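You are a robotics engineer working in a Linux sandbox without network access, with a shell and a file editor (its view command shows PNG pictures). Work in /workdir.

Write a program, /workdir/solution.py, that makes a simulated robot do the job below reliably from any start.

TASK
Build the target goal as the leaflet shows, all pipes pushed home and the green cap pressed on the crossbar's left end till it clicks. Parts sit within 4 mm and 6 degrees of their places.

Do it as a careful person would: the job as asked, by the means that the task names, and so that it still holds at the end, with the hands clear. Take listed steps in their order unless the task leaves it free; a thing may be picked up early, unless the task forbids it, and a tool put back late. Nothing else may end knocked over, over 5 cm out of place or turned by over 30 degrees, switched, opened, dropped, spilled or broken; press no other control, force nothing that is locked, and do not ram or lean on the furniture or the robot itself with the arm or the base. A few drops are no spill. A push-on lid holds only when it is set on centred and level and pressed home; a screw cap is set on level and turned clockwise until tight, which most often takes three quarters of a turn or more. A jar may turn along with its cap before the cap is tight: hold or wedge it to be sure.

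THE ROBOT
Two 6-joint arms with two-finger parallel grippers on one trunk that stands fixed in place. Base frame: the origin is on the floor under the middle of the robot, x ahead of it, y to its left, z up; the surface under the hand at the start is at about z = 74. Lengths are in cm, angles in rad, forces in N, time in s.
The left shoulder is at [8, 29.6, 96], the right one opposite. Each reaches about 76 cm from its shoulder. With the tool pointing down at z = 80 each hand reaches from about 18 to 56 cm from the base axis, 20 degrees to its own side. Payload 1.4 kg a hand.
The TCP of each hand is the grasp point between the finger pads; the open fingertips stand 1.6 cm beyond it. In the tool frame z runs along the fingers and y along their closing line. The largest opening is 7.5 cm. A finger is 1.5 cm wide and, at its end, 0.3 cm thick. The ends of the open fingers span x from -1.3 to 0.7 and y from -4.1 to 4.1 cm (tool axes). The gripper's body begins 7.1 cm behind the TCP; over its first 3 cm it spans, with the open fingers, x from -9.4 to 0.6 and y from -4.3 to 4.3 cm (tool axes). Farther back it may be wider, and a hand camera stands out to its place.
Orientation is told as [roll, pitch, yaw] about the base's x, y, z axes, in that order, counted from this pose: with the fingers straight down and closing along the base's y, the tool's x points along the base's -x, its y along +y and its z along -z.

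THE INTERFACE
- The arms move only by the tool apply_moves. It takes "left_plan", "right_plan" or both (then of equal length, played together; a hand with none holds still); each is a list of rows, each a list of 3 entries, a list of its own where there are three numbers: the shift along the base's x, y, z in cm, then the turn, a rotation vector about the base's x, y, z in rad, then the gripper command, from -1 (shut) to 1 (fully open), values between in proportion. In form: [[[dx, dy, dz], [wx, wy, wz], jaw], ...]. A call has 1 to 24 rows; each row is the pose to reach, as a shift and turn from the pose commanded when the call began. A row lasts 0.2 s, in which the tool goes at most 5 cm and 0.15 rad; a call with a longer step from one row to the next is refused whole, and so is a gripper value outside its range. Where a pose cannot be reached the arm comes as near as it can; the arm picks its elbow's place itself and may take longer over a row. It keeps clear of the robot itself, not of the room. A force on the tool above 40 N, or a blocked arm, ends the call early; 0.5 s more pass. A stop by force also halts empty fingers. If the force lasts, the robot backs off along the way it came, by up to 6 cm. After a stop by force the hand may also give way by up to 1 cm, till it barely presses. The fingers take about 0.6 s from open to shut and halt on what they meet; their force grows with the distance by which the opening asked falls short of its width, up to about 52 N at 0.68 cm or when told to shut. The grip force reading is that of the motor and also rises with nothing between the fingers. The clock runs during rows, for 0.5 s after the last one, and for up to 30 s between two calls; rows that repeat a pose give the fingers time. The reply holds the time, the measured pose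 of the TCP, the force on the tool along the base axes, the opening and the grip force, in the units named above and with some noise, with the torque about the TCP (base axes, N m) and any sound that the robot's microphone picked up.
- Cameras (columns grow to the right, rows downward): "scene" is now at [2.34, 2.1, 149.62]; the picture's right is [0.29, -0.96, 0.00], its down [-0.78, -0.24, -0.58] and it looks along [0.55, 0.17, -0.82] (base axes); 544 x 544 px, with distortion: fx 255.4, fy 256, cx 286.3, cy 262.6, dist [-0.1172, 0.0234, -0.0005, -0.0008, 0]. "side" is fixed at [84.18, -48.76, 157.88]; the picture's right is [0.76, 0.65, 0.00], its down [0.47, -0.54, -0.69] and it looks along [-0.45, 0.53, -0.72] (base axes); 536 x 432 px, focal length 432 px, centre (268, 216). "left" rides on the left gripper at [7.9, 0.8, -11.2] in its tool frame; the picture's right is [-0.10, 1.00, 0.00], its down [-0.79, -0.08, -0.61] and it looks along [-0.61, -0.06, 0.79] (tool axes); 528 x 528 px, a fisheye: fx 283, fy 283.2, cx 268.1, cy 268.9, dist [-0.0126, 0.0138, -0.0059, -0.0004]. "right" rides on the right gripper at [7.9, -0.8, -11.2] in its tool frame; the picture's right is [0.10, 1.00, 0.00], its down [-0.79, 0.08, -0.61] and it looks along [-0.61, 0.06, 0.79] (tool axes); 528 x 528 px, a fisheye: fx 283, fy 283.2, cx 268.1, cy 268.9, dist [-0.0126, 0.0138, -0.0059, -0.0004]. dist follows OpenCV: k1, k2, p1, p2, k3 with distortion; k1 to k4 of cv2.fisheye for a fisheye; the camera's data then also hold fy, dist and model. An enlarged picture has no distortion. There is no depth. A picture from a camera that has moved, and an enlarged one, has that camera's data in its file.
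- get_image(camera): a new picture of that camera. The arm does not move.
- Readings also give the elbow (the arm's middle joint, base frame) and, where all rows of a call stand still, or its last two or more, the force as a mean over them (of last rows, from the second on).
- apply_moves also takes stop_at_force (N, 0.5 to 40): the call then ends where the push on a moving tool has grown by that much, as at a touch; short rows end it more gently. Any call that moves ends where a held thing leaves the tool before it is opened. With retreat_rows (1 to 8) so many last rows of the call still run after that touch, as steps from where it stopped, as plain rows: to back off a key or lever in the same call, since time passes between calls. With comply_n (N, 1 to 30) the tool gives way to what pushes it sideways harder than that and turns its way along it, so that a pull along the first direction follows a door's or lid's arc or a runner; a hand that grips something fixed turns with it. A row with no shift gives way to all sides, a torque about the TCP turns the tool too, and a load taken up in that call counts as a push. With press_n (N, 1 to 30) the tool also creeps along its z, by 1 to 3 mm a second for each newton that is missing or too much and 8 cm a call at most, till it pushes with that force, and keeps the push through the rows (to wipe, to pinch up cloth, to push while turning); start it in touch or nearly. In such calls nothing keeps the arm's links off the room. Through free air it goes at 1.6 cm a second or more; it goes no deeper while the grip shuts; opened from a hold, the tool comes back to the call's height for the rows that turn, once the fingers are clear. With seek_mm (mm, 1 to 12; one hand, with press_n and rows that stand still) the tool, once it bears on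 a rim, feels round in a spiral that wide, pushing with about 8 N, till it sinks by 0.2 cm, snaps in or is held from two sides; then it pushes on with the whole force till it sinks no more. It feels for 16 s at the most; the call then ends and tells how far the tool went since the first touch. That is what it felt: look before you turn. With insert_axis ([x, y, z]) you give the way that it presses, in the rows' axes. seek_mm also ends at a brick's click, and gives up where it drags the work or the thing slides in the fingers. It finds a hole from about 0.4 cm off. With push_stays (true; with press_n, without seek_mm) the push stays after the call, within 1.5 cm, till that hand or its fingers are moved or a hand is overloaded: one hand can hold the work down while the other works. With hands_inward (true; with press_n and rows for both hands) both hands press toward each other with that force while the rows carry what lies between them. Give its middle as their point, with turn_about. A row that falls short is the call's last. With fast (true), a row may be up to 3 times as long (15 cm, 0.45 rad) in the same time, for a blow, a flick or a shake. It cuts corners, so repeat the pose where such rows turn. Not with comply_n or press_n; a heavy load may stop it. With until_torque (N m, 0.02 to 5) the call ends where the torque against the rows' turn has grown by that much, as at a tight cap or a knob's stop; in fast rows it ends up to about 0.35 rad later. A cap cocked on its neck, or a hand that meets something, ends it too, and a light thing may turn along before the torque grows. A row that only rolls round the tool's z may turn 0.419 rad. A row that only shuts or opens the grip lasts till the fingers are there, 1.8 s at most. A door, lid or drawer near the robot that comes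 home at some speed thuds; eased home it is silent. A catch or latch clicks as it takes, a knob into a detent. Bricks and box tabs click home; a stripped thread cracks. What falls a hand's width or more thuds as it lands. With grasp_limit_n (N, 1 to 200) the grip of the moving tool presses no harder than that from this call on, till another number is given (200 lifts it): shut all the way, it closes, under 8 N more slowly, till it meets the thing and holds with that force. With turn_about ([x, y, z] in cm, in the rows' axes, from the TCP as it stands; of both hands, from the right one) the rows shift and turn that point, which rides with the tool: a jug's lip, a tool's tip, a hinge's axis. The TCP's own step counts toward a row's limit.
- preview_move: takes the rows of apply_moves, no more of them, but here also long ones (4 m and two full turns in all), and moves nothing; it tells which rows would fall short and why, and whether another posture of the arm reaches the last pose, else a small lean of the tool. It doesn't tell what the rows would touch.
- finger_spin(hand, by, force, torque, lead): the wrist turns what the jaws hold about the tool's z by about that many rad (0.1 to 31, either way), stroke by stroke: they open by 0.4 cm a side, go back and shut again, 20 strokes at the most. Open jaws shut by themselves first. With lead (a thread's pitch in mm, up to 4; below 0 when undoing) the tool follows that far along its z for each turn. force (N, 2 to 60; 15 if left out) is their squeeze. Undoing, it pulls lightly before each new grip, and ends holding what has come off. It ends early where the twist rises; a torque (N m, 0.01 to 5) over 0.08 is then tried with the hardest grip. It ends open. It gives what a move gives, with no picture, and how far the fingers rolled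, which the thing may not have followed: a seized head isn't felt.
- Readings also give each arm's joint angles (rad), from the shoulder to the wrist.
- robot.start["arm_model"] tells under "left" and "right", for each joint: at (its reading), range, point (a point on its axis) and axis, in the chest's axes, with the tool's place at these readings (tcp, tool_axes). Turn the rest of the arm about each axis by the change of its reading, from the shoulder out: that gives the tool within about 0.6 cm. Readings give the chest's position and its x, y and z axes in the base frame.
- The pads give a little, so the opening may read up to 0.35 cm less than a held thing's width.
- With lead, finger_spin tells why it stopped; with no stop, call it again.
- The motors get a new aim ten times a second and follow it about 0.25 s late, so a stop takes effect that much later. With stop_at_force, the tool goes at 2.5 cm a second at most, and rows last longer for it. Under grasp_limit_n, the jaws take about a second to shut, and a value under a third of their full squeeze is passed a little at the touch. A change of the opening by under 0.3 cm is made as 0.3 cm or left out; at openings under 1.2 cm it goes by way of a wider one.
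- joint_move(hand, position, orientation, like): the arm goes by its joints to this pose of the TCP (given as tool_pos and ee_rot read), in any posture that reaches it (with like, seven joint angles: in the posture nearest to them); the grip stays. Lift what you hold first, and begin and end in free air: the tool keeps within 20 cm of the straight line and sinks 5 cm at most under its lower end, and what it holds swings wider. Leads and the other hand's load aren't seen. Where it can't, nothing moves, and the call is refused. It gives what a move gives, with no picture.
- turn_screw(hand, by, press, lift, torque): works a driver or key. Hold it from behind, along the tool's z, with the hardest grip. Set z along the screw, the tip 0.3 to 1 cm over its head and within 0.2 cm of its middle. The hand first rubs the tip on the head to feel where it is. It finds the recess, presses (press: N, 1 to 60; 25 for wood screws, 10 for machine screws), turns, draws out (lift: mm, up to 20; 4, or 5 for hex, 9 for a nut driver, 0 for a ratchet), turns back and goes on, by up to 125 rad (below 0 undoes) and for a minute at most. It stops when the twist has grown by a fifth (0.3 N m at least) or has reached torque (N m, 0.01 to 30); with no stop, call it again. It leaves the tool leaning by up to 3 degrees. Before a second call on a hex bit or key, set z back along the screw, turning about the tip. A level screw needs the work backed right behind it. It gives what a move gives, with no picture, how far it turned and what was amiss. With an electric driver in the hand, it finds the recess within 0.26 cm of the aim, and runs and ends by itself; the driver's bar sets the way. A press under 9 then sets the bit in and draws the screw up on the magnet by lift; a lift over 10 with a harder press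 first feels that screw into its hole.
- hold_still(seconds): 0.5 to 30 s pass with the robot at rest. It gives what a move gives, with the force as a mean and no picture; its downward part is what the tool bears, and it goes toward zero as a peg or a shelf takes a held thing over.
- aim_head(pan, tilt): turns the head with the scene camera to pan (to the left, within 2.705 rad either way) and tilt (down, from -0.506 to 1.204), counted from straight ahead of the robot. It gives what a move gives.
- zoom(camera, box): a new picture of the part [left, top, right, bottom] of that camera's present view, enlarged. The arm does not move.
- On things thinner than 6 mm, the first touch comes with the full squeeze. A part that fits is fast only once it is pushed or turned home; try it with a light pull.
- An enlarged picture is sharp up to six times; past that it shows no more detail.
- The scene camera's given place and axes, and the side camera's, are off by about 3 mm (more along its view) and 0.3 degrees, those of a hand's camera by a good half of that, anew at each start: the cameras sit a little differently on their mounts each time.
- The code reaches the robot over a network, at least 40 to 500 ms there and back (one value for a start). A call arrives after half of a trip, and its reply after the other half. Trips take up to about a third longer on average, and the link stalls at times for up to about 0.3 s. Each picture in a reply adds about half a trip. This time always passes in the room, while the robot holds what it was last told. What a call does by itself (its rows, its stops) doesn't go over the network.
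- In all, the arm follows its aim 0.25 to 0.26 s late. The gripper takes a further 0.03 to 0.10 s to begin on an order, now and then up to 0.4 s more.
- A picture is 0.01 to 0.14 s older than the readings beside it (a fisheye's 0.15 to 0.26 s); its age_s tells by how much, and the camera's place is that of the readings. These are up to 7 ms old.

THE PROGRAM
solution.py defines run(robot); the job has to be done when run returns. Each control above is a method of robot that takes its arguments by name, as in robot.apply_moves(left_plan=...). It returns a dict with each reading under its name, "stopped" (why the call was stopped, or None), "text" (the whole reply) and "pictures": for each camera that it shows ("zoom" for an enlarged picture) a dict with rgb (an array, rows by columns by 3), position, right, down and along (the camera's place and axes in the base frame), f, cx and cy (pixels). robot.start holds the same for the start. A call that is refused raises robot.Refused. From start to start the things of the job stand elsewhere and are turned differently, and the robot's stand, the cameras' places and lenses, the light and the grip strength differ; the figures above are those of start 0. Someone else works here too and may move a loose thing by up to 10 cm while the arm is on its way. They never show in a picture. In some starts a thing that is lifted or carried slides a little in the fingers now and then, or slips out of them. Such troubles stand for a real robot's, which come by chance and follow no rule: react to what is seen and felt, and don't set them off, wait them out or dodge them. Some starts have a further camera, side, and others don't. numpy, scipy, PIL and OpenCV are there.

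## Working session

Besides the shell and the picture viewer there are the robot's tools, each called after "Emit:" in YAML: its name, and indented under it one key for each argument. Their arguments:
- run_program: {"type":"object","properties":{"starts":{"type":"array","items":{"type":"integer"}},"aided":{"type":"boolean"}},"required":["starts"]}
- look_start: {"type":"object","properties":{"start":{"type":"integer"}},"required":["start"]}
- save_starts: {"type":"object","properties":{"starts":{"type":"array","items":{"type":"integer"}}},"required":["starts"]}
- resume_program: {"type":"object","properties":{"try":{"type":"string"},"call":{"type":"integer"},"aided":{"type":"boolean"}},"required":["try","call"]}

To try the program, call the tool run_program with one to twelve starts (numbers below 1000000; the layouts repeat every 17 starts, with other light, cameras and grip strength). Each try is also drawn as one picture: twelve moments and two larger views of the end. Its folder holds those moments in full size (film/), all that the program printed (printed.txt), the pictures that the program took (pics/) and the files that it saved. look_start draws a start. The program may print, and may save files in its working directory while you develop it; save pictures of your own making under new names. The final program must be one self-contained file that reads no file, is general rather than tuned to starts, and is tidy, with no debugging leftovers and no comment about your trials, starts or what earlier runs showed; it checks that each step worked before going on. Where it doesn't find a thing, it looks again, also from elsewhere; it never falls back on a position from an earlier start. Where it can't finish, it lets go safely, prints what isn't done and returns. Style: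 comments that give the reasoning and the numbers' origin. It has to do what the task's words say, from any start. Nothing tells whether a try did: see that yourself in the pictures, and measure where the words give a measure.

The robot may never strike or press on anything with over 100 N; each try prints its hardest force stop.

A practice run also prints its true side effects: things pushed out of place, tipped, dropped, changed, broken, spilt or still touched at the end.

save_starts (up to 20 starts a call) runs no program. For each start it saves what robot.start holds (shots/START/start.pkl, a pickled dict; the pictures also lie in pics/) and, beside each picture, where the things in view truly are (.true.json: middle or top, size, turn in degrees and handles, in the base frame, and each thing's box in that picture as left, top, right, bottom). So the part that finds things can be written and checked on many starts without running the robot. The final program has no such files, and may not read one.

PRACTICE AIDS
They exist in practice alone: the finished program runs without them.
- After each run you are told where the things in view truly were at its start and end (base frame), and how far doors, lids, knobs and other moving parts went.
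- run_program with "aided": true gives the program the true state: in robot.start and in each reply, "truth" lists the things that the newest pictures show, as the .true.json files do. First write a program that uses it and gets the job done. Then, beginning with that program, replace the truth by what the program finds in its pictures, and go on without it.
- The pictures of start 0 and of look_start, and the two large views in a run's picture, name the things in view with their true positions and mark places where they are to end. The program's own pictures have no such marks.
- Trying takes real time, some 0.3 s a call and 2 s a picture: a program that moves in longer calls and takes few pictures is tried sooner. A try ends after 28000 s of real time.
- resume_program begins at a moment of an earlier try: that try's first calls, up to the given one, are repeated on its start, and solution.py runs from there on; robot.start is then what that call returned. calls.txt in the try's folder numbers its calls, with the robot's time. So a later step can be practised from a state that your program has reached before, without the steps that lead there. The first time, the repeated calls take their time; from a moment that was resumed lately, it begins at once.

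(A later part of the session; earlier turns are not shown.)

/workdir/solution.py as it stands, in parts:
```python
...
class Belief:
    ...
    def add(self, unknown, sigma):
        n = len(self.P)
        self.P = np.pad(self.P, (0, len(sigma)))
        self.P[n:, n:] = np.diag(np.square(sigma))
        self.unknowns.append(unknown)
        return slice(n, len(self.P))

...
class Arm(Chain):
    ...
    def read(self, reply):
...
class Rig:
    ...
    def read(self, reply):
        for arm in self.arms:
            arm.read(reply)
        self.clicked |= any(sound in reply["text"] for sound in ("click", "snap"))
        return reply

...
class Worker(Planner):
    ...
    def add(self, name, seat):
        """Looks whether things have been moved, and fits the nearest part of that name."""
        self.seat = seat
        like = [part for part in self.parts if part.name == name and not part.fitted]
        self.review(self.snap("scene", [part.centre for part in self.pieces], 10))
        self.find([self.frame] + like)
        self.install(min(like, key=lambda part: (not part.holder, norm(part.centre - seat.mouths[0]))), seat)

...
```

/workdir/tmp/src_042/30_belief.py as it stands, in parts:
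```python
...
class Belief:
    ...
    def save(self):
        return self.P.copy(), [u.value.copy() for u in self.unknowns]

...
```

```bash
cd /workdir && ./build.sh && awk 'length>120 {print FILENAME": "FNR}' solution.py; grep -n -i -E "\bstarts?\b|\bruns?\b|trial|debug|print\(|open\(|log\(|truth|TODO" solution.py | cut -c1-170; sed -n 1,60p solution.py; cat src/50_arm.py
```

```text
166:        start, ray, grow = points - self.a, eye - points, grow - self.chamfer / 2
167:        s, r = start @ self.axis, ray @ self.axis + 1e-9
169:        start, ray = start - s[:, None] * self.axis, ray - r[:, None] * self.axis
171:        nearest = -np.sum(start * ray, axis=1) / rr
172:        miss = np.sum(start * start, axis=1) - nearest ** 2 * rr
297:    """The crossbar runs along its z from the free end to the collar."""
723:        logs = np.log(self.smooth + 20)
878:        """For each row of trial pixels, how clearly (0 to 1) the part's colour ends at each picked point."""
888:        """Mean cost of the picked points for each row of trial pixels: 0 if edges and colours suit."""
903:    best, by narrowing a cloud of random trials, and returns the step to it."""
917:    trials = rng.normal(size=(int(np.clip(200 * sway.max(), 600, 5000)), len(sway))) * 1.4
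918:    trials[0] = 0
920:        shifts = (np.float32(trials) @ moves.T).reshape(len(trials), -1, 2)
921:        cost, start = 0.004 * np.sum(trials ** 2, axis=1), 0
923:            uv = np.float32(e.uv[k]) + shifts[:, start:start + len(k)]
925:            start += len(k)
926:        best = trials[np.argsort(cost)[:30]]
931:        trials = np.vstack([best, np.repeat(best, 20, axis=0) + scatter])
950:        S, start = GP @ G.T, G @ step
964:                info[k, k], pull[k] = damp @ H, damp @ (g + H @ start[k])
966:            change[:, :6] = (S @ gain @ pull - start).reshape(-1, 6)
1010:    means = np.exp(np.average(np.log(np.maximum([share, worst], 0.05)), 1, np.minimum(points, 80)))
1040:# robot.start["arm_model"].
1148:    def __init__(self, belief, start, name):
1149:        model = start["arm_model"][name]
1150:        super().__init__(model, np.array(start["chest position"]))
1160:        mount = inv(self.forward(self.motors)) @ camera_pose(start["pictures"][name])
1169:        self.read(start)
1260:        self.left, self.right = self.arms = [Arm(self.belief, robot.start, n) for n in ("left", "right")]
1285:                start, rows = arm.forward(arm.command), rows[done:done + 24]
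1287:                    [(T[:3, 3] - start[:3, 3]).tolist(), rotvec(T[:3, :3] @ start[:3, :3].T).tolist(),
1315:        start = arm.hand.pose
1316:        length, angle = gap(start, goal)
1318:        line = np.array([between(start, goal, (k + 1) / n) for k in range(n)])
1351:        pictures = robot.start["pictures"]
1430:        change = norm(np.log((view.smooth + 20) / (self.at_first + 20)), axis=2)
1452:        saved, trials = self.belief.save(), []
1458:            trials.append((share + worst / 2 - handicap, self.belief.save(), results))
1459:            score, state, results = max(trials, key=first)
1506:        trials = []
1511:                trials += [trial for cell in cells for trial in best_places(edges, pick, T, cell, scale)]
1513:        for cost, T in sorted(trials, key=first)[:400]:
1520:        """A part that seems to run through others lies on them, nearer along the line of sight."""
1596:        saved, supports, trials = self.belief.save(), self.supports.copy(), []
1598:            trials.append((self.suppose(part, T, view) + part.odds(part.pose), part.pose, view))
1601:        trials.sort(key=first, reverse=True)
1602:        part.known = any(self.suppose(part, T, view) > 0 for score, T, view in trials if score > least)
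1768:    def low_postures(self, arm, start, goal, count=600):
1771:        along, turned = arm.tool_at(start + shares * (goal - start))
2042:        """Takes in that a fitted part runs through its mouths, and that a push fit keeps its depth."""
2332:            # unless the part already runs in another mouth.
2571:        print("A step keeps failing:", self.trouble)
2656:def run(robot):
2660:        print("The hands may not be clear.")
2662:        print("Not fitted:", ", ".join(missing))
2664:        print("The goal is built, and the green cap has clicked.")
"""Builds the target goal of the leaflet with two soft arms and three cameras.

The leaflet's order: short pipes into the frame's back sockets, the net over them, the black caps,
the three targets, long pipes into the front sockets, the pads, the tees, the crossbar through both
tees from the right, and the green cap onto its left end.

The fits are within a millimetre, but the arms' readings are a centimetre or two off. So the edges
of models of the parts are fitted to the pictures, and one filter learns from them both where the
parts are and how each arm errs. Every part goes the same way: it is found, picked up, passed to
the other hand or set down for a new grasp if need be, lined up while the other hand's camera
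watches from the side, pushed home, let go and inspected. After a setback the program takes stock,
looks for whatever has gone astray and tries the step again.
"""

import contextlib
import functools
import itertools
import operator
from collections import namedtuple

import cv2
import numpy as np
from scipy.sparse.csgraph import dijkstra
from scipy.spatial import ConvexHull
from scipy.spatial.transform import Rotation

# ======================================================================================
# Geometry. Lengths are in cm, angles in rad, poses are 4 x 4 matrices.
# ======================================================================================

X, Y, Z = np.eye(3)
DEG = np.pi / 180
norm, inv, first = np.linalg.norm, np.linalg.inv, operator.itemgetter(0)


def unit(v):
    return v / (norm(v, axis=-1, keepdims=True) + 1e-12)


def skew(v):
    return np.array([[0, -v[2], v[1]], [v[2], 0, -v[0]], [-v[1], v[0], 0.0]])


def rot(v):
    return cv2.Rodrigues(np.array(v, float))[0]


def rotvec(R):
    v = np.array([R[2, 1] - R[1, 2], R[0, 2] - R[2, 0], R[1, 0] - R[0, 1]]) / 2
    sin, cos = np.sqrt(v @ v), (R[0, 0] + R[1, 1] + R[2, 2] - 1) / 2
    if cos < -0.99:
        return Rotation.from_matrix(R).as_rotvec()
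    return v if sin < 1e-9 else v * np.arctan2(sin, cos) / sin


def spin(axis, angle):
    """Rotation matrices about one axis for an array of angles."""
    K, angle = skew(axis), np.asarray(angle)[..., None, None]
    return np.eye(3) + np.sin(angle) * K + (1 - np.cos(angle)) * (K @ K)

# ======================================================================================
# The arms. Each joint is a soft spring with dry friction, so the program keeps its own
# account of the joint angles that it has commanded, and leads each joint by its friction.
# ======================================================================================

STIFFNESS = np.array([80, 80, 80, 10, 10, 10.0])     # N m per rad, from pushes on the table
# Friction makes a moving joint trail its command: rad at no load, and more per N m of weight.
FRICTION = np.array([[8.9, 7.5, 8.0, 12.7, 15.0, 16.0], [0, 1.75, 1.32, 8.5, 20, 0]]) / 1000
DROOP = np.array([0, -0.31, -0.39, -0.8, -10, 0]) / 1000     # rad per N m, whichever way it goes
SCATTER = np.array([2.1, 3.4, 5.0, 3.6, 2.4, 2.5]) / 1000   # of where a moved joint comes to rest
PLAY = np.array([0.145, 0.045, 0.01, 0.055, 0.075, 0.065]) * DEG   # between motor and link
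LEVERS = np.array([45, 45, 35, 24, 20, 12.0])        # about how far a rad moves the hand
WANDER = sigmas(0.07, 0.12 * DEG)    # what the model of an arm's errors leaves unexplained
FULL_OPENING = 7.5


class Setback(Exception):
    """A move or step did not work out; it may on another try."""


class Arm(Chain):
    """Where a hand truly is. `value` holds the arm's errors, which the filter learns: a small
    motion each of base and tool, and for each joint an offset, a gain, its sag and its play."""

    def __init__(self, belief, start, name):
        model = start["arm_model"][name]
        super().__init__(model, np.array(start["chest position"]))
        self.belief, self.name = belief, name
        self.command = self.motors = self.at_start = np.array(model["at"])[JOINTS]
        self.adrift = False              # a stop has changed the command to something unknown
        self.slack = np.zeros(6)         # where each motor is in its play, from -1 to 1
        self.sticking = np.zeros((2, 6))     # friction met lately beyond the model's, down and up
        self.value = np.vstack([np.zeros((5, 6)), -PLAY])
        self.slot = belief.add(self, np.r_[sigmas(0.4, 0.012), sigmas(0.3, 0.02),
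                                           np.repeat([0.03, 0.008, 0.004, 0.0005], 6)])
        self.hand = Node(belief, np.eye(4), WANDER, self)
        mount = inv(self.forward(self.motors)) @ camera_pose(start["pictures"][name])
        self.camera = Node(belief, mount, sigmas(0.17, 0.17 * DEG), self.hand)
        self.palm = palm_shape(mount)
        self.palm_skin = skin_of(self.palm, 2.5)
        self.outline = np.vstack([self.palm[0].corners, self.palm[-1].b, 1.6 * Z])
        self.jaw = FULL_OPENING          # the opening asked for
        self.part, self.width = None, 0.0    # what it holds, and how wide that is
        self.anchor = self.motors        # the posture in which it took hold
        self._pose = None, None
        self.read(start)

    @staticmethod
    def moved(value, step):
        return value + step.reshape(6, 6)

    def causes(self, q, slack):
        return np.array([np.ones(6), q - self.at_start, self.weight(q), slack])

    def read(self, reply):
        motors = np.array(reply[self.name + "_joint angles"])[JOINTS]
        change, self.motors = motors - self.motors, motors
        self.slack = np.clip(self.slack + change / PLAY, -1, 1)
        self.present_causes = self.causes(motors, self.slack)
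        self.opening = reply[self.name + "_opening"]
        self.force = np.array(reply.get(self.name + "_mean force", reply[self.name + "_force"]))
        if change.any():
            self.hand.fade(np.exp(-0.04 - 2 * norm(change)), WANDER)
            self.sticking *= np.exp(-2 * norm(change))

    @property
    def q(self):
        """The true angles of the links."""
        return self.motors + np.sum(self.present_causes * self.value[2:], axis=0)

    def motors_for(self, q, slack):
        return q - np.sum(self.causes(q + self.motors - self.q, slack) * self.value[2:], axis=0)

    def _errors(self):
        base, tool = self.value[:2]
        return shift(base[:3]) @ turn(base[3:], self.base), pose(tool[:3], rot(tool[3:]))

    @property
    def pose(self):
        key = self.value.tobytes() + self.present_causes.tobytes()
        if self._pose[0] != key:
            base, tool = self._errors()
            self._pose = key, base @ self.forward(self.q) @ tool
        return self._pose[1]

    def tool_at(self, q):
        base, tool = self._errors()
        return base @ self.forward(q) @ tool @ self.hand.value

    def posture_for(self, T):
        base, tool = self._errors()
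        return self.inverse(inv(base) @ T @ inv(tool @ self.hand.value))

    def twists(self, q, about):
        """Shift of a point of the hand, and its turn, per turn of each joint."""
        _, points, axes = self.links(q)
        return np.concatenate([np.cross(axes, about - points), axes], -1).swapaxes(-1, -2)

    def motion(self):
        G, twists = np.zeros((6, len(self.belief.P))), self.twists(self.q, np.zeros(3))
        G[:, self.slot] = np.hstack([adjoint(shift(self.base)), adjoint(self.pose),
                                     *(twists * cause for cause in self.present_causes)])
        return G

    def bodies(self, q=None):
        """The gripper and the limbs, each as a pose and solids."""
        q = self.q if q is None else q
        limbs = [Tube(a - unit(b - a) * r * 0.8, b + unit(b - a) * r * 0.8, r) for a, b, r in self.limbs(q)]
        return [(self.tool_at(q), self.palm + fingers_shape(round(self.opening, 1))), (np.eye(4), limbs)]

    def holds(self):
        """Whether the fingers have stopped at the width of the part; the pads give a little."""
        return abs(self.opening + 0.1 - self.width) < 0.45

    def aim(self, motors, way=0):
        """The command that takes joints to these readings going up (1) or down (-1), or holds them (0)."""
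        weight = self.weight(motors)
        friction = FRICTION[0] + FRICTION[1] * np.abs(weight) + np.where(way < 0, *self.sticking)
        return motors + DROOP * weight + way * friction

    def strain(self, q, force, at):
        """What to add to the commands so that the hand pushes with this force at a point."""
        return force @ self.twists(q, at)[..., :3, :] / 100 / STIFFNESS

    def strength(self, q, way, at):
        """The hardest push (N) at a point. The robot takes an arm for blocked, and stops it, once
        its command lies much more than 22 cm or 0.62 rad ahead of it."""
        lead = np.sum(self.twists(q, self.forward(q)[..., None, :3, 3]) * self.strain(q, way, at)[..., None, :], -1)
        return 1 / np.maximum(norm(lead[..., :3], axis=-1) / 22, norm(lead[..., 3:], axis=-1) / 0.62)


class Rig:
    """The robot: both arms, and the calls that move them."""

    def __init__(self, robot):
        self.robot, self.belief = robot, Belief()
        self.left, self.right = self.arms = [Arm(self.belief, robot.start, n) for n in ("left", "right")]
        self.setbacks, self.clicked = 0, False       # in the present step

    def other(self, arm):
        return self.right if arm is self.left else self.left

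    def read(self, reply):
        for arm in self.arms:
            arm.read(reply)
        self.clicked |= any(sound in reply["text"] for sound in ("click", "snap"))
        return reply

    def send(self, commands, **options):
        """Plays joint commands, equally many for each arm named, as rows of tool poses."""
        for arm in commands:
            if arm.adrift:
                self.resync(arm)
        plans = {arm: np.vstack([arm.command, rows]) for arm, rows in commands.items()}
        steps = [[gap(A, B) for A, B in itertools.pairwise(arm.forward(rows))] for arm, rows in plans.items()]
        pieces = (np.array(steps) / (4.4, 0.13)).max(axis=(0, 2)).astype(int) + 1   # a row's limits
        for arm, rows in plans.items():
            plans[arm] = np.vstack([np.linspace(a, b, n + 1)[1:] for a, b, n in zip(rows, rows[1:], pieces)])
        for done in range(0, pieces.sum(), 24):
            arguments = {}
            for arm, rows in plans.items():
                start, rows = arm.forward(arm.command), rows[done:done + 24]
                arguments[arm.name + "_plan"] = [
                    [(T[:3, 3] - start[:3, 3]).tolist(), rotvec(T[:3, :3] @ start[:3, :3].T).tolist(),
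                     float(2 * arm.jaw / FULL_OPENING - 1)] for T in arm.forward(rows)]
                arm.command = rows[-1]
            reply = self.read(self.robot.apply_moves(**arguments, **options))
            if reply["stopped"] or "out of reach" in reply["text"]:
                for arm in plans:
                    arm.command, arm.adrift = arm.motors, True
                raise Setback(reply["stopped"] or "the arm fell short")

    def follow(self, arm, postures):
        """Moves through link postures, a row each, and leaves the joints without strain."""
        postures = np.atleast_2d(postures)
        steps = np.diff(np.vstack([arm.q, postures]), axis=0)
        ways = np.sign(steps) * (np.abs(steps) > 1e-4)
        slack, rows = arm.slack, [arm.aim(arm.motors, 0.7 * ways[0])]
        for q, way in zip(postures, ways):
            slack = np.where(way == 0, slack, way)
            motors = arm.motors_for(q, slack)
            rows.append(arm.aim(motors, way))
        before = arm.motors
        self.send({arm: rows + [rows[-1], arm.aim(motors)]})
        # A joint that stuck, or fell short by more than chance, is led farther next time.
        short = (motors - arm.motors) * way
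        short *= np.abs(short) / (np.abs(short) + 2 * SCATTER) + 0.5 * (np.abs(arm.motors - before) < 0.0015)
        arm.sticking = np.clip(arm.sticking + short * [way < 0, way > 0], -FRICTION[0], 2 * FRICTION[0])

    def glide(self, arm, goal, step=1.5):
        """Moves the tool along a straight line, or as good as straight, by `step` a row."""
        start = arm.hand.pose
        length, angle = gap(start, goal)
        n = int(max(length / step, angle / 0.08)) + 1
        line = np.array([between(start, goal, (k + 1) / n) for k in range(n)])
        postures = np.clip(arm.posture_for(line), arm.low + 0.04, arm.high - 0.04)
        if (np.array(list(map(gap, arm.tool_at(postures), line))) > (0.8, 0.06)).any():
            raise Setback("a straight move is out of reach")
        self.follow(arm, postures)

    def grip(self, arm, opening, squeeze=200):
        arm.jaw = min(opening, FULL_OPENING)
        self.send({arm: [arm.aim(arm.motors)] * 5}, grasp_limit_n=squeeze)

    def resync(self, arm):
        """Makes the command known again after a stop: joint_move sets it outright."""
        T = arm.forward(arm.motors)
        angles = Rotation.from_matrix(T[:3, :3] @ DOWN).as_euler("xyz")
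        like = np.insert(arm.motors, 2, 0)
        command = arm.motors
        self.read(self.robot.joint_move(hand=arm.name, position=T[:3, 3].tolist(),
                                        orientation=angles.tolist(), like=like.tolist()))
        arm.command, arm.adrift = command, False
```

```bash
cd /workdir && python3 - <<'EOF'
import ast,re,builtins
s=open('solution.py').read(); t=ast.parse(s)
defs=set()
for n in ast.walk(t):
    if isinstance(n,(ast.FunctionDef,ast.ClassDef)): defs.add(n.name)
    if isinstance(n,(ast.Import,ast.ImportFrom)):
        for a in n.names: defs.add((a.asname or a.name).split('.')[0])
for n in t.body:
    if isinstance(n,ast.Assign):
        for x in ast.walk(n):
            if isinstance(x,ast.Name) and isinstance(x.ctx,ast.Store): defs.add(x.id)
print('unused',[d for d in defs if len(re.findall(r'\b'+d+r'\b',s))<2])
stores={x.id for x in ast.walk(t) if isinstance(x,ast.Name) and isinstance(x.ctx,ast.Store)}|{a.arg for a in ast.walk(t) if isinstance(a,ast.arg)}|{h.name for h in ast.walk(t) if isinstance(h,ast.ExceptHandler)}
print('undefined',{x.id for x in ast.walk(t) if isinstance(x,ast.Name)}-stores-defs-set(dir(builtins)))
attrs={x.attr for x in ast.walk(t) if isinstance(x,ast.Attribute) and isinstance(x.ctx,ast.Store)}
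print('attr set but unused',[a for a in attrs if not any(isinstance(x,ast.Attribute) and x.attr==a and isinstance(x.ctx,ast.Load) for x in ast.walk(t))])
print('self attr undefined',{x.attr for x in ast.walk(t) if isinstance(x,ast.Attribute) and isinstance(x.value,ast.Name) and x.value.id in('self','part','arm','view','seat')}-attrs-defs-stores)
EOF
```

```text
unused ['__len__']
undefined set()
attr set but unused []
self attr undefined set()
```

```bash
cd /workdir && mkdir -p tmp/src_043 && cp src/*.py tmp/src_043/ && cp solution.py tmp/solution_043.py && tail -12 solution.py
```

```text
        return [part.name for part in self.pieces if not part.fitted or part in gone]


def run(robot):
    worker = Worker(robot)
    done = worker.persist(worker.prepare) and worker.assemble() and worker.persist(worker.straighten)
    if not worker.persist(worker.stand_back):
        print("The hands may not be clear.")
    if missing := worker.missing():
        print("Not fitted:", ", ".join(missing))
    elif done:
        print("The goal is built, and the green cap has clicked.")
```

Emit:
run_program:
  starts: [178,179,182,185,187,189,192,194]

```text
start 178: the program ran to its end; ended at 1902 s after 1028 calls; force stops 0; side effects: none; picture: runs/043_start178/film.png
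truly, at the start (base frame, cm): goal frame middle [44.8, -5.4, 76.9], turned -95.0 degrees; long pipe middle [36.1, 21.1, 76.9], turned -90.0 degrees; short pipe middle [54.6, 21.2, 76.9], turned -90.0 degrees; post pad middle [46.1, 42.3, 79.5], turned -55.0 degrees; tee fitting middle [31.8, -28.0, 77.3], turned -90.0 degrees; slip cap middle [50.0, -33.0, 75.7], turned 169.0 degrees; long pipe middle [36.1, 15.6, 76.9], turned -90.0 degrees; short pipe middle [54.6, 15.7, 76.9], turned -90.0 degrees; post pad middle [38.5, 40.8, 79.5], turned -112.0 degrees; tee fitting middle [39.3, -28.0, 77.3], turned -90.0 degrees; slip cap middle [52.3, -28.0, 75.7], turned -90.0 degrees; net panel middle [44.8, -43.5, 78.6], turned 0.0 degrees; yellow target middle [44.8, -36.5, 78.4], turned -90.0 degrees; blue target middle [54.8, -36.5, 80.4], turned -90.0 degrees; orange target middle [34.8, -36.5, 78.4], turned -90.0 degrees; crossbar middle [44.6, 26.6, 76.9], turned -90.0 degrees
truly, at the end (base frame, cm): goal frame middle [44.8, -5.4, 76.9], turned -95.0 degrees; long pipe middle [37.7, -17.3, 85.4], turned 49.0 degrees; short pipe middle [49.6, -18.4, 83.4], turned -73.0 degrees; post pad middle [37.7, -17.3, 85.4], turned -120.0 degrees; tee fitting middle [37.7, -17.2, 94.2], turned -95.0 degrees; slip cap middle [49.7, -18.4, 89.2], turned -91.0 degrees; long pipe middle [39.9, 7.5, 85.4], turned 130.0 degrees; short pipe middle [51.8, 6.5, 83.4], turned 135.0 degrees; post pad middle [39.9, 7.6, 85.4], turned -164.0 degrees; tee fitting middle [39.9, 7.5, 94.2], turned -95.0 degrees; slip cap middle [51.8, 6.5, 89.2], turned -8.0 degrees; net panel middle [50.7, -5.9, 83.9], turned 85.0 degrees; yellow target middle [44.8, 1.4, 78.2], turned -95.0 degrees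; blue target middle [44.2, -5.4, 80.2], turned -95.0 degrees; orange target middle [43.6, -12.2, 78.2], turned 85.0 degrees; crossbar middle [38.8, -5.2, 95.3], turned -5.0 degrees
The goal is built, and the green cap has clicked.

start 179: the program ran to its end; ended at 1779 s after 1027 calls; force stops 0; side effects: none; picture: runs/043_start179/film.png
truly, at the start (base frame, cm): goal frame middle [55.1, -5.2, 76.9], turned -89.0 degrees; long pipe middle [42.9, 21.9, 76.9], turned -92.0 degrees; short pipe middle [61.4, 21.4, 76.9], turned -92.0 degrees; post pad middle [38.1, 32.9, 80.1], turned -110.0 degrees; tee fitting middle [36.8, -28.0, 77.3], turned -90.0 degrees; slip cap middle [52.6, -27.5, 75.7], turned -78.0 degrees; long pipe middle [42.8, 16.5, 76.9], turned -92.0 degrees; short pipe middle [61.2, 15.9, 76.9], turned -92.0 degrees; post pad middle [59.1, 40.7, 79.5], turned -88.0 degrees; tee fitting middle [44.3, -28.0, 77.3], turned -90.0 degrees; slip cap middle [54.2, -32.5, 75.7], turned -68.0 degrees; net panel middle [49.8, -43.5, 78.6], turned 0.0 degrees; yellow target middle [49.8, -36.5, 78.4], turned -90.0 degrees; blue target middle [59.8, -36.5, 80.4], turned -90.0 degrees; orange target middle [39.8, -36.5, 78.4], turned -90.0 degrees; crossbar middle [51.6, 27.2, 76.9], turned -92.0 degrees
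truly, at the end (base frame, cm): goal frame middle [55.1, -5.2, 76.9], turned -89.0 degrees; long pipe middle [49.3, -17.8, 85.4], turned 64.0 degrees; short pipe middle [61.3, -17.6, 83.4], turned -61.0 degrees; post pad middle [48.9, 7.2, 85.4], turned 152.0 degrees; tee fitting middle [49.2, -17.8, 94.2], turned -90.0 degrees; slip cap middle [61.0, 7.4, 89.2], turned -45.0 degrees; long pipe middle [48.9, 7.3, 85.4], turned 142.0 degrees; short pipe middle [60.9, 7.4, 83.4], turned -153.0 degrees; post pad middle [49.2, -17.8, 85.4], turned -146.0 degrees; tee fitting middle [48.8, 7.3, 94.2], turned -89.0 degrees; slip cap middle [61.3, -17.6, 89.2], turned 17.0 degrees; net panel middle [61.1, -5.1, 83.9], turned 91.0 degrees; yellow target middle [54.5, 1.6, 78.2], turned -89.0 degrees; blue target middle [54.6, -5.2, 80.2], turned -89.0 degrees; orange target middle [54.7, -12.0, 78.2], turned -89.0 degrees; crossbar middle [49.0, -5.4, 95.3], turned -179.0 degrees
The goal is built, and the green cap has clicked.

start 182: the program ran to its end; ended at 1877 s after 1052 calls; force stops 0; side effects: none; picture: runs/043_start182/film.png
truly, at the start (base frame, cm): goal frame middle [53.6, 9.9, 76.9], turned -104.0 degrees; long pipe middle [36.6, 37.9, 76.9], turned -89.0 degrees; short pipe middle [55.1, 38.1, 76.9], turned -89.0 degrees; post pad middle [42.7, 57.4, 79.5], turned -167.0 degrees; tee fitting middle [31.8, -13.0, 77.3], turned -90.0 degrees; slip cap middle [45.7, -13.9, 75.7], turned 87.0 degrees; long pipe middle [36.6, 32.4, 76.9], turned -89.0 degrees; short pipe middle [55.1, 32.6, 76.9], turned -89.0 degrees; post pad middle [50.2, 57.1, 79.5], turned 171.0 degrees; tee fitting middle [39.3, -13.0, 77.3], turned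 -90.0 degrees; slip cap middle [52.3, -13.0, 75.7], turned -90.0 degrees; net panel middle [44.8, -28.5, 78.6], turned 0.0 degrees; yellow target middle [44.8, -21.5, 78.4], turned -90.0 degrees; blue target middle [54.8, -21.5, 80.4], turned -90.0 degrees; orange target middle [34.8, -21.5, 78.4], turned -90.0 degrees; crossbar middle [45.0, 43.5, 76.9], turned -89.0 degrees
truly, at the end (base frame, cm): goal frame middle [53.6, 9.9, 76.9], turned -104.0 degrees; long pipe middle [44.7, -0.7, 85.4], turned 119.0 degrees; short pipe middle [56.3, -3.7, 83.4], turned -42.0 degrees; post pad middle [44.7, -0.7, 85.4], turned 123.0 degrees; tee fitting middle [44.6, -0.6, 94.2], turned -104.0 degrees; slip cap middle [56.3, -3.7, 89.2], turned 115.0 degrees; long pipe middle [50.8, 23.5, 85.4], turned 19.0 degrees; short pipe middle [62.5, 20.5, 83.4], turned 117.0 degrees; post pad middle [50.9, 23.5, 85.4], turned 149.0 degrees; tee fitting middle [50.8, 23.5, 94.2], turned -104.0 degrees; slip cap middle [62.5, 20.5, 89.2], turned -108.0 degrees; net panel middle [59.4, 8.3, 83.9], turned 76.0 degrees; yellow target middle [54.8, 16.7, 78.2], turned -104.0 degrees; blue target middle [53.1, 10.0, 80.2], turned -105.0 degrees; orange target middle [51.4, 3.5, 78.2], turned -104.0 degrees; crossbar middle [47.7, 11.3, 95.3], turned 166.0 degrees
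The goal is built, and the green cap has clicked.

start 185: the program ran to its end; ended at 2020 s after 1005 calls; force stops 0; side effects: none; picture: runs/043_start185/film.png
truly, at the start (base frame, cm): goal frame middle [44.0, -4.6, 76.9], turned -102.0 degrees; long pipe middle [26.3, 22.6, 76.9], turned -90.0 degrees; short pipe middle [44.8, 22.6, 76.9], turned -90.0 degrees; post pad middle [39.4, 40.5, 79.5], turned -161.0 degrees; tee fitting middle [21.8, -28.0, 77.3], turned -90.0 degrees; slip cap middle [36.3, -28.0, 75.7], turned -90.0 degrees; long pipe middle [26.3, 17.1, 76.9], turned -90.0 degrees; short pipe middle [44.8, 17.1, 76.9], turned -90.0 degrees; post pad middle [41.8, 33.5, 80.1], turned -90.0 degrees; tee fitting middle [29.3, -28.0, 77.3], turned -90.0 degrees; slip cap middle [42.3, -28.0, 75.7], turned -90.0 degrees; net panel middle [38.5, -52.9, 78.0], turned 1.0 degrees; yellow target middle [34.8, -36.5, 78.4], turned -90.0 degrees; blue target middle [44.8, -36.5, 80.4], turned -90.0 degrees; orange target middle [24.8, -36.5, 78.4], turned -90.0 degrees; crossbar middle [34.8, 28.1, 76.9], turned -90.0 degrees
truly, at the end (base frame, cm): goal frame middle [44.0, -4.6, 76.9], turned -102.0 degrees; long pipe middle [35.4, -15.5, 85.4], turned 31.0 degrees; short pipe middle [47.2, -18.1, 83.4], turned 66.0 degrees; post pad middle [35.4, -15.5, 85.4], turned 72.0 degrees; tee fitting middle [35.4, -15.5, 94.2], turned -102.0 degrees; slip cap middle [47.2, -18.1, 89.2], turned -48.0 degrees; long pipe middle [40.8, 8.9, 85.4], turned -169.0 degrees; short pipe middle [52.5, 6.4, 83.4], turned 142.0 degrees; post pad middle [40.8, 8.9, 85.4], turned -92.0 degrees; tee fitting middle [40.7, 8.9, 94.2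], turned -102.0 degrees; slip cap middle [52.6, 6.4, 89.2], turned -14.0 degrees; net panel middle [49.9, -5.9, 83.9], turned 77.0 degrees; yellow target middle [44.9, 2.2, 78.2], turned -102.0 degrees; blue target middle [43.5, -4.5, 80.2], turned -102.0 degrees; orange target middle [42.0, -11.1, 78.2], turned 77.0 degrees; crossbar middle [38.0, -3.5, 95.3], turned 168.0 degrees
The goal is built, and the green cap has clicked.

start 187: the program ran to its end; ended at 2387 s after 1107 calls; force stops 0; side effects: none; picture: runs/043_start187/film.png
truly, at the start (base frame, cm): goal frame middle [54.4, 10.5, 76.9], turned -85.0 degrees; long pipe middle [36.3, 37.6, 76.9], turned -90.0 degrees; short pipe middle [54.8, 37.6, 76.9], turned -90.0 degrees; post pad middle [35.1, 54.7, 79.5], turned -30.0 degrees; tee fitting middle [31.8, -13.0, 77.3], turned -90.0 degrees; slip cap middle [46.3, -13.0, 75.7], turned -90.0 degrees; long pipe middle [36.3, 32.1, 76.9], turned -90.0 degrees; short pipe middle [54.8, 32.1, 76.9], turned -90.0 degrees; post pad middle [56.9, 49.9, 80.1], turned -101.0 degrees; tee fitting middle [39.3, -13.0, 77.3], turned -90.0 degrees; slip cap middle [51.7, -12.4, 75.7], turned 61.0 degrees; net panel middle [44.8, -28.5, 78.6], turned 0.0 degrees; yellow target middle [44.8, -21.5, 78.4], turned -90.0 degrees; blue target middle [54.8, -21.5, 80.4], turned -90.0 degrees; orange target middle [34.8, -21.5, 78.4], turned -90.0 degrees; crossbar middle [44.8, 43.1, 76.9], turned -90.0 degrees
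truly, at the end (base frame, cm): goal frame middle [54.4, 10.5, 76.9], turned -85.0 degrees; long pipe middle [49.5, -2.5, 85.4], turned 130.0 degrees; short pipe middle [61.4, -1.5, 83.4], turned 104.0 degrees; post pad middle [49.4, -2.5, 85.4], turned -143.0 degrees; tee fitting middle [49.4, -2.5, 94.2], turned -86.0 degrees; slip cap middle [61.5, -1.4, 89.2], turned -23.0 degrees; long pipe middle [47.4, 22.4, 85.4], turned 162.0 degrees; short pipe middle [59.3, 23.4, 83.4], turned 159.0 degrees; post pad middle [47.3, 22.4, 85.4], turned -131.0 degrees; tee fitting middle [47.4, 22.4, 94.2], turned -85.0 degrees; slip cap middle [59.3, 23.4, 89.2], turned 59.0 degrees; net panel middle [60.4, 11.0, 83.9], turned 95.0 degrees; yellow target middle [53.3, 17.2, 78.2], turned -85.0 degrees; blue target middle [53.9, 10.4, 80.2], turned -85.0 degrees; orange target middle [54.5, 3.6, 78.2], turned 95.0 degrees; crossbar middle [48.4, 9.9, 95.3], turned -175.0 degrees
The goal is built, and the green cap has clicked.

start 189: the program ran to its end; ended at 1807 s after 975 calls; force stops 0; side effects: none; picture: runs/043_start189/film.png
truly, at the start (base frame, cm): goal frame middle [38.0, -0.7, 76.9], turned -99.0 degrees; long pipe middle [30.8, 27.0, 76.9], turned -92.0 degrees; short pipe middle [49.3, 26.4, 76.9], turned -92.0 degrees; post pad middle [34.5, 38.7, 80.1], turned 68.0 degrees; tee fitting middle [26.8, -23.0, 77.3], turned -90.0 degrees; slip cap middle [41.3, -23.0, 75.7], turned -90.0 degrees; long pipe middle [30.6, 21.5, 76.9], turned -92.0 degrees; short pipe middle [49.1, 20.9, 76.9], turned -92.0 degrees; post pad middle [49.6, 47.0, 79.5], turned -164.0 degrees; tee fitting middle [34.3, -23.0, 77.3], turned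 -90.0 degrees; slip cap middle [46.2, -25.4, 75.7], turned -54.0 degrees; net panel middle [40.7, -45.5, 78.0], turned -3.0 degrees; yellow target middle [39.8, -31.5, 78.4], turned -90.0 degrees; blue target middle [49.8, -31.5, 80.4], turned -90.0 degrees; orange target middle [29.8, -31.5, 78.4], turned -90.0 degrees; crossbar middle [39.4, 32.2, 76.9], turned -92.0 degrees
truly, at the end (base frame, cm): goal frame middle [38.0, -0.7, 76.9], turned -99.0 degrees; long pipe middle [30.0, -12.1, 85.4], turned 177.0 degrees; short pipe middle [41.9, -14.0, 83.4], turned -21.0 degrees; post pad middle [34.1, 12.5, 85.4], turned -37.0 degrees; tee fitting middle [29.9, -12.0, 94.2], turned -99.0 degrees; slip cap middle [46.0, 10.7, 89.2], turned -79.0 degrees; long pipe middle [34.1, 12.6, 85.4], turned -58.0 degrees; short pipe middle [46.0, 10.7, 83.4], turned 147.0 degrees; post pad middle [30.1, -12.1, 85.4], turned 127.0 degrees; tee fitting middle [34.1, 12.6, 94.2], turned -99.0 degrees; slip cap middle [42.0, -14.0, 89.2], turned 6.0 degrees; net panel middle [43.9, -1.7, 83.9], turned 81.0 degrees; yellow target middle [38.6, 6.1, 78.2], turned -100.0 degrees; blue target middle [37.6, -0.7, 80.2], turned -99.0 degrees; orange target middle [36.4, -7.4, 78.2], turned 81.0 degrees; crossbar middle [32.0, 0.1, 95.3], turned -9.0 degrees
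The goal is built, and the green cap has clicked.

start 192: the program ran to its end; ended at 2810 s after 1129 calls; force stops 0; side effects: none; picture: runs/043_start192/film.png
truly, at the start (base frame, cm): goal frame middle [37.6, -4.9, 76.9], turned -82.0 degrees; long pipe middle [27.9, 23.0, 76.9], turned -88.0 degrees; short pipe middle [46.4, 23.7, 76.9], turned -88.0 degrees; post pad middle [24.0, 35.1, 80.1], turned -142.0 degrees; tee fitting middle [21.8, -28.0, 77.3], turned -90.0 degrees; slip cap middle [36.3, -28.0, 75.7], turned -90.0 degrees; long pipe middle [28.1, 17.5, 76.9], turned -88.0 degrees; short pipe middle [46.6, 18.2, 76.9], turned -88.0 degrees; post pad middle [43.1, 34.5, 80.1], turned -88.0 degrees; tee fitting middle [29.3, -28.0, 77.3], turned -90.0 degrees; slip cap middle [38.8, -32.3, 75.7], turned 7.0 degrees; net panel middle [36.2, -51.2, 78.0], turned -178.0 degrees; yellow target middle [34.8, -36.5, 78.4], turned -90.0 degrees; blue target middle [44.8, -36.5, 80.4], turned -90.0 degrees; orange target middle [24.8, -36.5, 78.4], turned -90.0 degrees; crossbar middle [36.2, 28.8, 76.9], turned -88.0 degrees
truly, at the end (base frame, cm): goal frame middle [37.6, -4.9, 76.9], turned -82.0 degrees; long pipe middle [33.3, -18.0, 85.4], turned -51.0 degrees; short pipe middle [45.3, -16.4, 83.4], turned 71.0 degrees; post pad middle [30.0, 6.6, 85.4], turned 71.0 degrees; tee fitting middle [16.3, -7.2, 75.5], turned -78.0 degrees; slip cap middle [41.8, 8.4, 89.2], turned -111.0 degrees; long pipe middle [30.1, 6.7, 85.4], turned -19.0 degrees; short pipe middle [41.8, 8.3, 83.4], turned -6.0 degrees; post pad middle [33.3, -18.0, 85.4], turned 157.0 degrees; tee fitting middle [30.3, 6.7, 94.2], turned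 -82.0 degrees; slip cap middle [45.3, -16.4, 89.2], turned -17.0 degrees; net panel middle [43.5, -4.1, 83.9], turned -82.0 degrees; yellow target middle [36.2, 1.8, 78.2], turned 98.0 degrees; blue target middle [37.1, -5.0, 80.2], turned -82.0 degrees; orange target middle [38.0, -11.7, 78.2], turned 98.0 degrees; crossbar middle [36.2, 29.1, 76.9], turned -88.0 degrees
A step keeps failing: no way to bring the tee to its place
Not fitted: crossbar, tee, green cap

start 194: the program ran to its end; ended at 2174 s after 1133 calls; force stops 0; side effects: none; picture: runs/043_start194/film.png
truly, at the start (base frame, cm): goal frame middle [58.7, -6.1, 76.9], turned -90.0 degrees; long pipe middle [46.3, 22.6, 76.9], turned -90.0 degrees; short pipe middle [64.8, 22.6, 76.9], turned -90.0 degrees; post pad middle [39.6, 34.8, 80.1], turned 162.0 degrees; tee fitting middle [41.8, -28.0, 77.3], turned -90.0 degrees; slip cap middle [58.7, -32.5, 75.7], turned 1.0 degrees; long pipe middle [46.3, 17.1, 76.9], turned -90.0 degrees; short pipe middle [64.8, 17.1, 76.9], turned -90.0 degrees; post pad middle [44.8, 42.0, 79.5], turned -136.0 degrees; tee fitting middle [49.3, -28.0, 77.3], turned -90.0 degrees; slip cap middle [64.9, -29.4, 75.7], turned -172.0 degrees; net panel middle [54.8, -43.5, 78.6], turned 0.0 degrees; yellow target middle [54.8, -36.5, 78.4], turned -90.0 degrees; blue target middle [64.8, -36.5, 80.4], turned -90.0 degrees; orange target middle [44.8, -36.5, 78.4], turned -90.0 degrees; crossbar middle [54.8, 28.1, 76.9], turned -90.0 degrees
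truly, at the end (base frame, cm): goal frame middle [58.7, -6.1, 76.9], turned -90.0 degrees; long pipe middle [52.6, -18.6, 85.4], turned 65.0 degrees; short pipe middle [64.6, -18.7, 83.4], turned -157.0 degrees; post pad middle [52.7, 6.4, 85.4], turned 75.0 degrees; tee fitting middle [52.6, -18.6, 94.2], turned -91.0 degrees; slip cap middle [64.6, -18.7, 89.2], turned -42.0 degrees; long pipe middle [52.8, 6.4, 85.4], turned 141.0 degrees; short pipe middle [64.8, 6.3, 83.4], turned -61.0 degrees; post pad middle [52.6, -18.5, 85.4], turned 150.0 degrees; tee fitting middle [52.7, 6.4, 94.2], turned -89.0 degrees; slip cap middle [64.8, 6.3, 89.2], turned -67.0 degrees; net panel middle [64.7, -6.2, 83.9], turned 90.0 degrees; yellow target middle [58.3, 0.7, 78.2], turned -91.0 degrees; blue target middle [58.2, -6.2, 80.2], turned -90.0 degrees; orange target middle [58.1, -13.0, 78.2], turned -90.0 degrees; crossbar middle [52.6, -6.2, 95.3], turned 180.0 degrees
The goal is built, and the green cap has clicked.
```

```bash
cd /workdir; ls runs/043_start192 | head; ls runs/043_start192/pics | wc -l; ls runs/043_start192/pics | tail -3; sed -n 1,5p runs/043_start192/calls.txt; grep -n -i -E "left the tool|thud|stop" runs/043_start192/calls.txt | head; cat tmp/pp.py tmp/ls.py
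```

```text
calls.txt
film
film.png
pics
printed.txt
solution.py
1036
998_left.png
999_zoom.json
999_zoom.png
1 1.4 s aim_head
2 1.7 s get_image
3 7.1 s apply_moves
4 12.1 s apply_moves
5 12.5 s zoom
# pp.py run size cols n1 n2 ... : montage of raw pictures
import sys; from replay import picmap; import glob,subprocess
d=glob.glob('runs/'+sys.argv[1]+'*')[0]; calls,pm=picmap(d)
from PIL import Image,ImageDraw
size,cols=int(sys.argv[2]),int(sys.argv[3]); ns=[int(x) for x in sys.argv[4:] if int(x) in pm]
im=Image.new('RGB',(size*cols,size*((len(ns)+cols-1)//cols)))
for i,n in enumerate(ns):
    p=Image.open(pm[n][:-4]+'png').convert('RGB').resize((size,size),Image.LANCZOS); ImageDraw.Draw(p).text((2,2),str(n),fill='yellow'); im.paste(p,(i%cols*size,i//cols*size))
im.save('tmp/m.png')
import sys; from replay import picmap; import glob
d=glob.glob('runs/'+sys.argv[1]+'*')[0]; calls,pm=picmap(d)
print(' '.join('%d:%s%s'%(c[0],c[2].get('camera','')[:1],'Z' if c[1]=='zoom' else '') for c in calls if c[0] in pm and int(sys.argv[2])<=c[0]<=int(sys.argv[3])))
```

View /workdir/runs/043_start192/film.png

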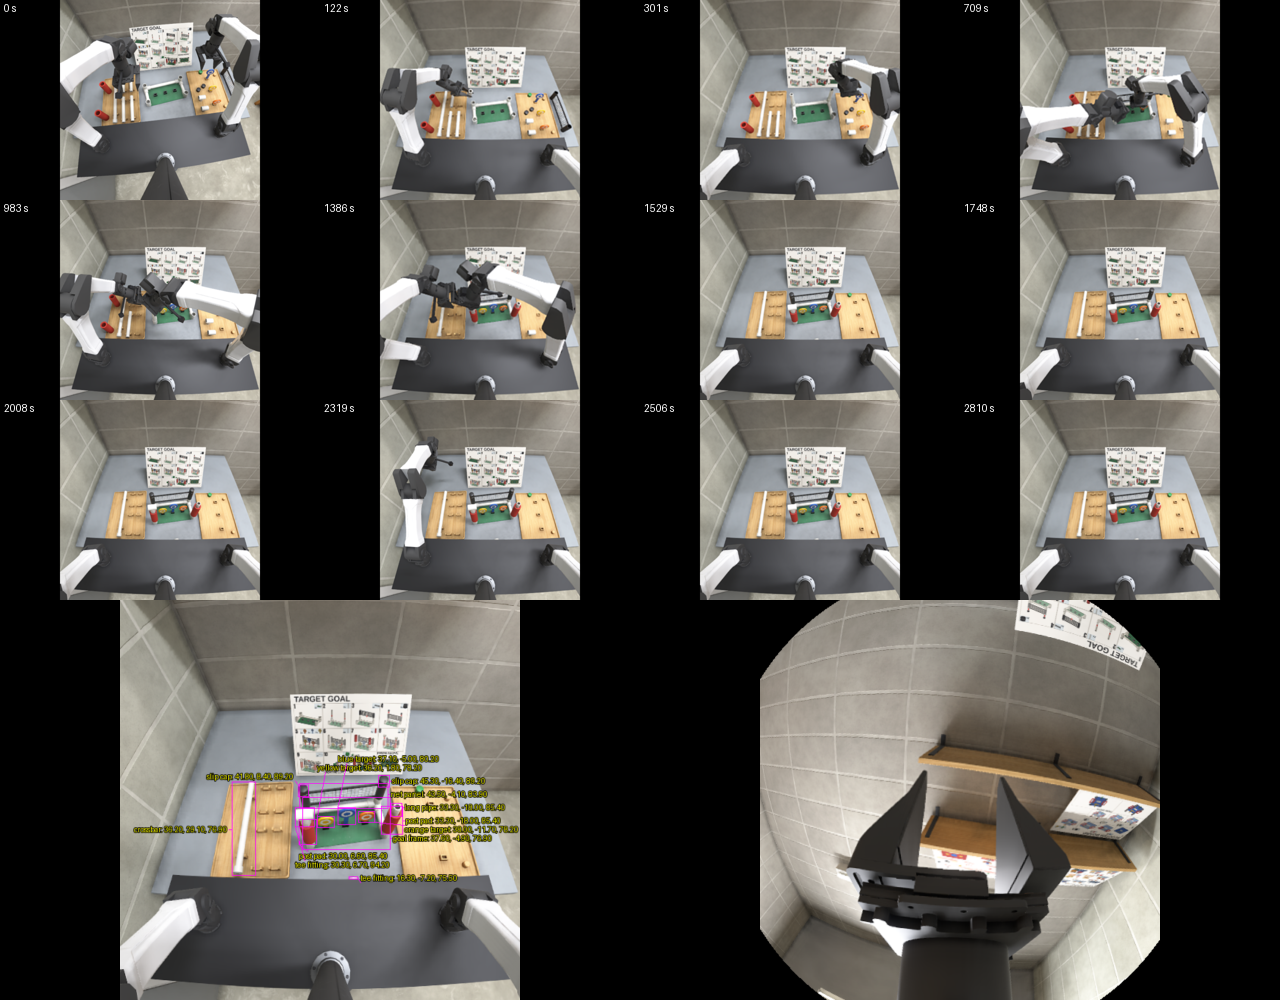

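```bash
cd /workdir && awk '$2>1380 && $2<1545' runs/043_start192/calls.txt | awk '{printf "%s:%d:%s ",$1,$2,substr($4,1,3)}'; echo; awk '$2<1380 && ($4=="zoom"||$4=="get_image")' runs/043_start192/calls.txt | wc -l; ls runs/043_start192/pics | grep png | sort -n | sed -n '1,12p;395,440p' | tr '\n' ' '; cat runs/043_start192/pics/999_zoom.json
```

```text
700:1380:app 701:1382:app 702:1382:zoo 703:1383:zoo 704:1385:app 705:1387:app 706:1389:app 707:1391:app 708:1392:app 709:1394:app 710:1396:app 711:1398:app 712:1400:app 713:1402:app 714:1403:app 715:1404:zoo 716:1404:zoo 717:1407:app 718:1409:app 719:1409:zoo 720:1410:zoo 721:1411:get 722:1418:app 723:1424:app 724:1428:app 725:1428:zoo 726:1431:app 727:1431:zoo 728:1434:app 729:1437:app 730:1437:get 731:1444:app 732:1445:app 733:1446:joi 734:1448:app 735:1450:app 736:1452:app 737:1452:get 738:1458:app 739:1459:app 740:1460:zoo 741:1460:zoo 742:1461:zoo 743:1462:get 744:1477:app 745:1479:app 746:1480:get 747:1481:zoo 748:1487:get 749:1494:app 750:1496:app 751:1497:zoo 752:1497:zoo 753:1498:zoo 754:1499:get 755:1505:app 756:1508:app 757:1508:get 758:1510:zoo 759:1517:get 760:1523:app 761:1527:app 762:1527:zoo 763:1527:zoo 764:1528:zoo 765:1529:get 766:1544:app 
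320
000_left.png 000_right.png 000_scene.png 000_side.png 002_scene.png 007_zoom.png 008_zoom.png 009_zoom.png 010_scene.png 011_left.png 016_left.png 020_left.png 918_left.png 919_zoom.png 924_right.png 925_zoom.png 927_right.png 928_zoom.png 933_left.png 934_zoom.png 938_left.png 939_zoom.png 943_right.png 944_zoom.png 948_left.png 949_zoom.png 950_scene.png 952_zoom.png 953_zoom.png 954_zoom.png 955_scene.png 958_right.png 959_zoom.png 961_right.png 962_zoom.png 964_right.png 965_zoom.png 966_scene.png 969_zoom.png 970_zoom.png 971_zoom.png 972_scene.png 975_right.png 976_zoom.png 978_right.png 979_zoom.png 981_right.png 982_zoom.png 987_left.png 988_zoom.png 993_right.png 994_zoom.png 998_left.png 999_zoom.png 1004_right.png 1005_zoom.png 1010_left.png 1011_zoom.png {"position": [17.93, 26.78, 96.78], "right": [0.318, 0.9472, 0.0406], "down": [0.3019, -0.1417, 0.9427], "along": [0.8988, -0.2876, -0.331], "f": 321.8, "cx": 269.2, "cy": 526.4, "age_s": 0.183}
```

```bash
cd /workdir && cat > tmp/pq.py <<'EOF'
import sys,glob
from PIL import Image,ImageDraw
d=glob.glob('runs/'+sys.argv[1]+'*')[0]; size,cols=int(sys.argv[2]),int(sys.argv[3])
fs=[(n,f) for n in sys.argv[4:] for f in glob.glob('%s/pics/%03d_*.png'%(d,int(n)))]
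im=Image.new('RGB',(size*cols,size*((len(fs)+cols-1)//cols)))
for i,(n,f) in enumerate(fs):
    p=Image.open(f).convert('RGB').resize((size,size),Image.LANCZOS); ImageDraw.Draw(p).text((2,2),str(n),fill='yellow'); im.paste(p,(i%cols*size,i//cols*size))
im.save('tmp/m.png')
EOF
python3 - 043_start192 400 3 721 725 727 730 737 741 743 746 747 < tmp/pq.py
```

```text
(no output)
```

View /workdir/tmp/m.png

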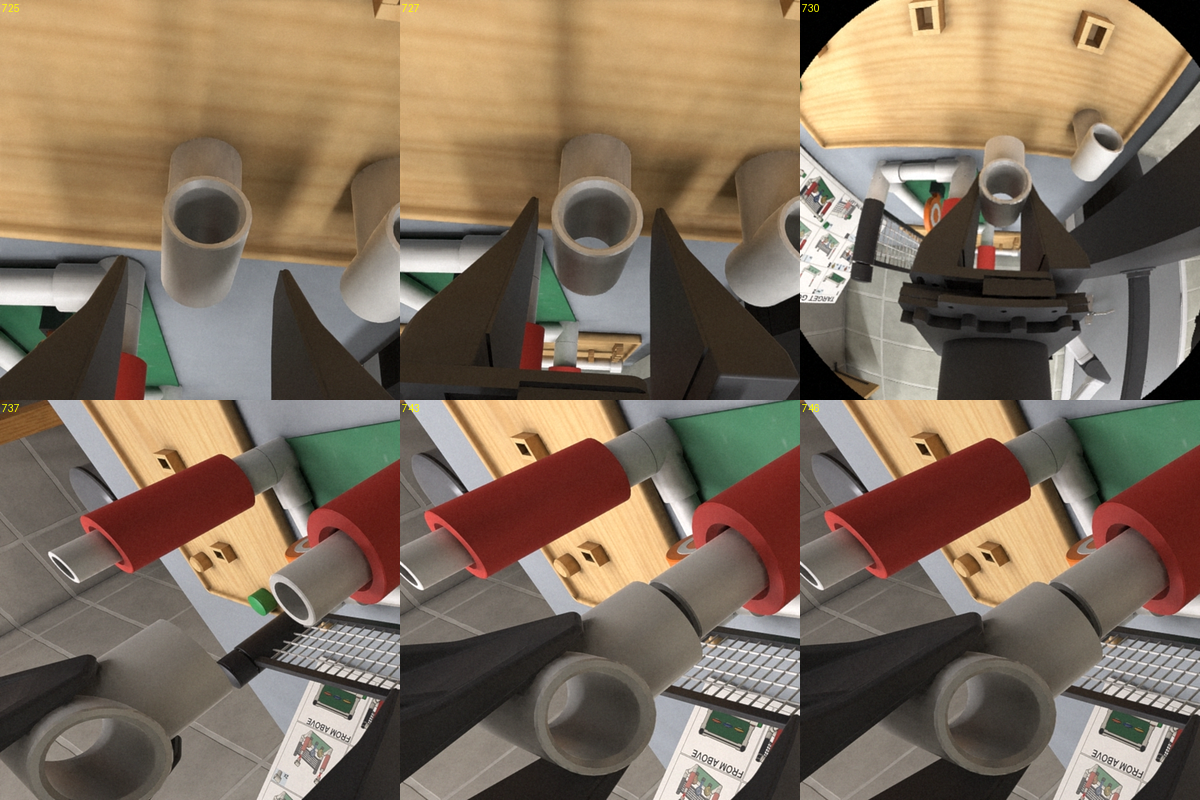

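```bash
cd /workdir && python3 - <<'EOF'
s=open('tmp/pq.py').read()
s=s.replace("fs=[(n,f) for n in sys.argv[4:] for f in glob.glob('%s/pics/%03d_*.png'%(d,int(n)))]","""cs=[l.split()[0] for l in open(d+'/calls.txt') if l.split()[3] in('zoom','get_image')]
ps=sorted([f for f in glob.glob(d+'/pics/*.png') if '/000_' not in f],key=lambda f:int(f.split('/')[-1].split('_')[0])); pm=dict(zip(cs,ps)); print(len(cs),len(ps))
fs=[(n,pm[n]) for n in sys.argv[4:] if n in pm]""")
open('tmp/pq.py','w').write(s)
EOF
python3 - 043_start192 400 3 721 725 727 730 737 741 743 746 747 < tmp/pq.py; grep -c joint_move runs/043*/calls.txt
```

```text
514 514
runs/043_start178/calls.txt:0
runs/043_start179/calls.txt:0
runs/043_start182/calls.txt:0
runs/043_start185/calls.txt:0
runs/043_start187/calls.txt:1
runs/043_start189/calls.txt:1
runs/043_start192/calls.txt:2
runs/043_start194/calls.txt:0
```

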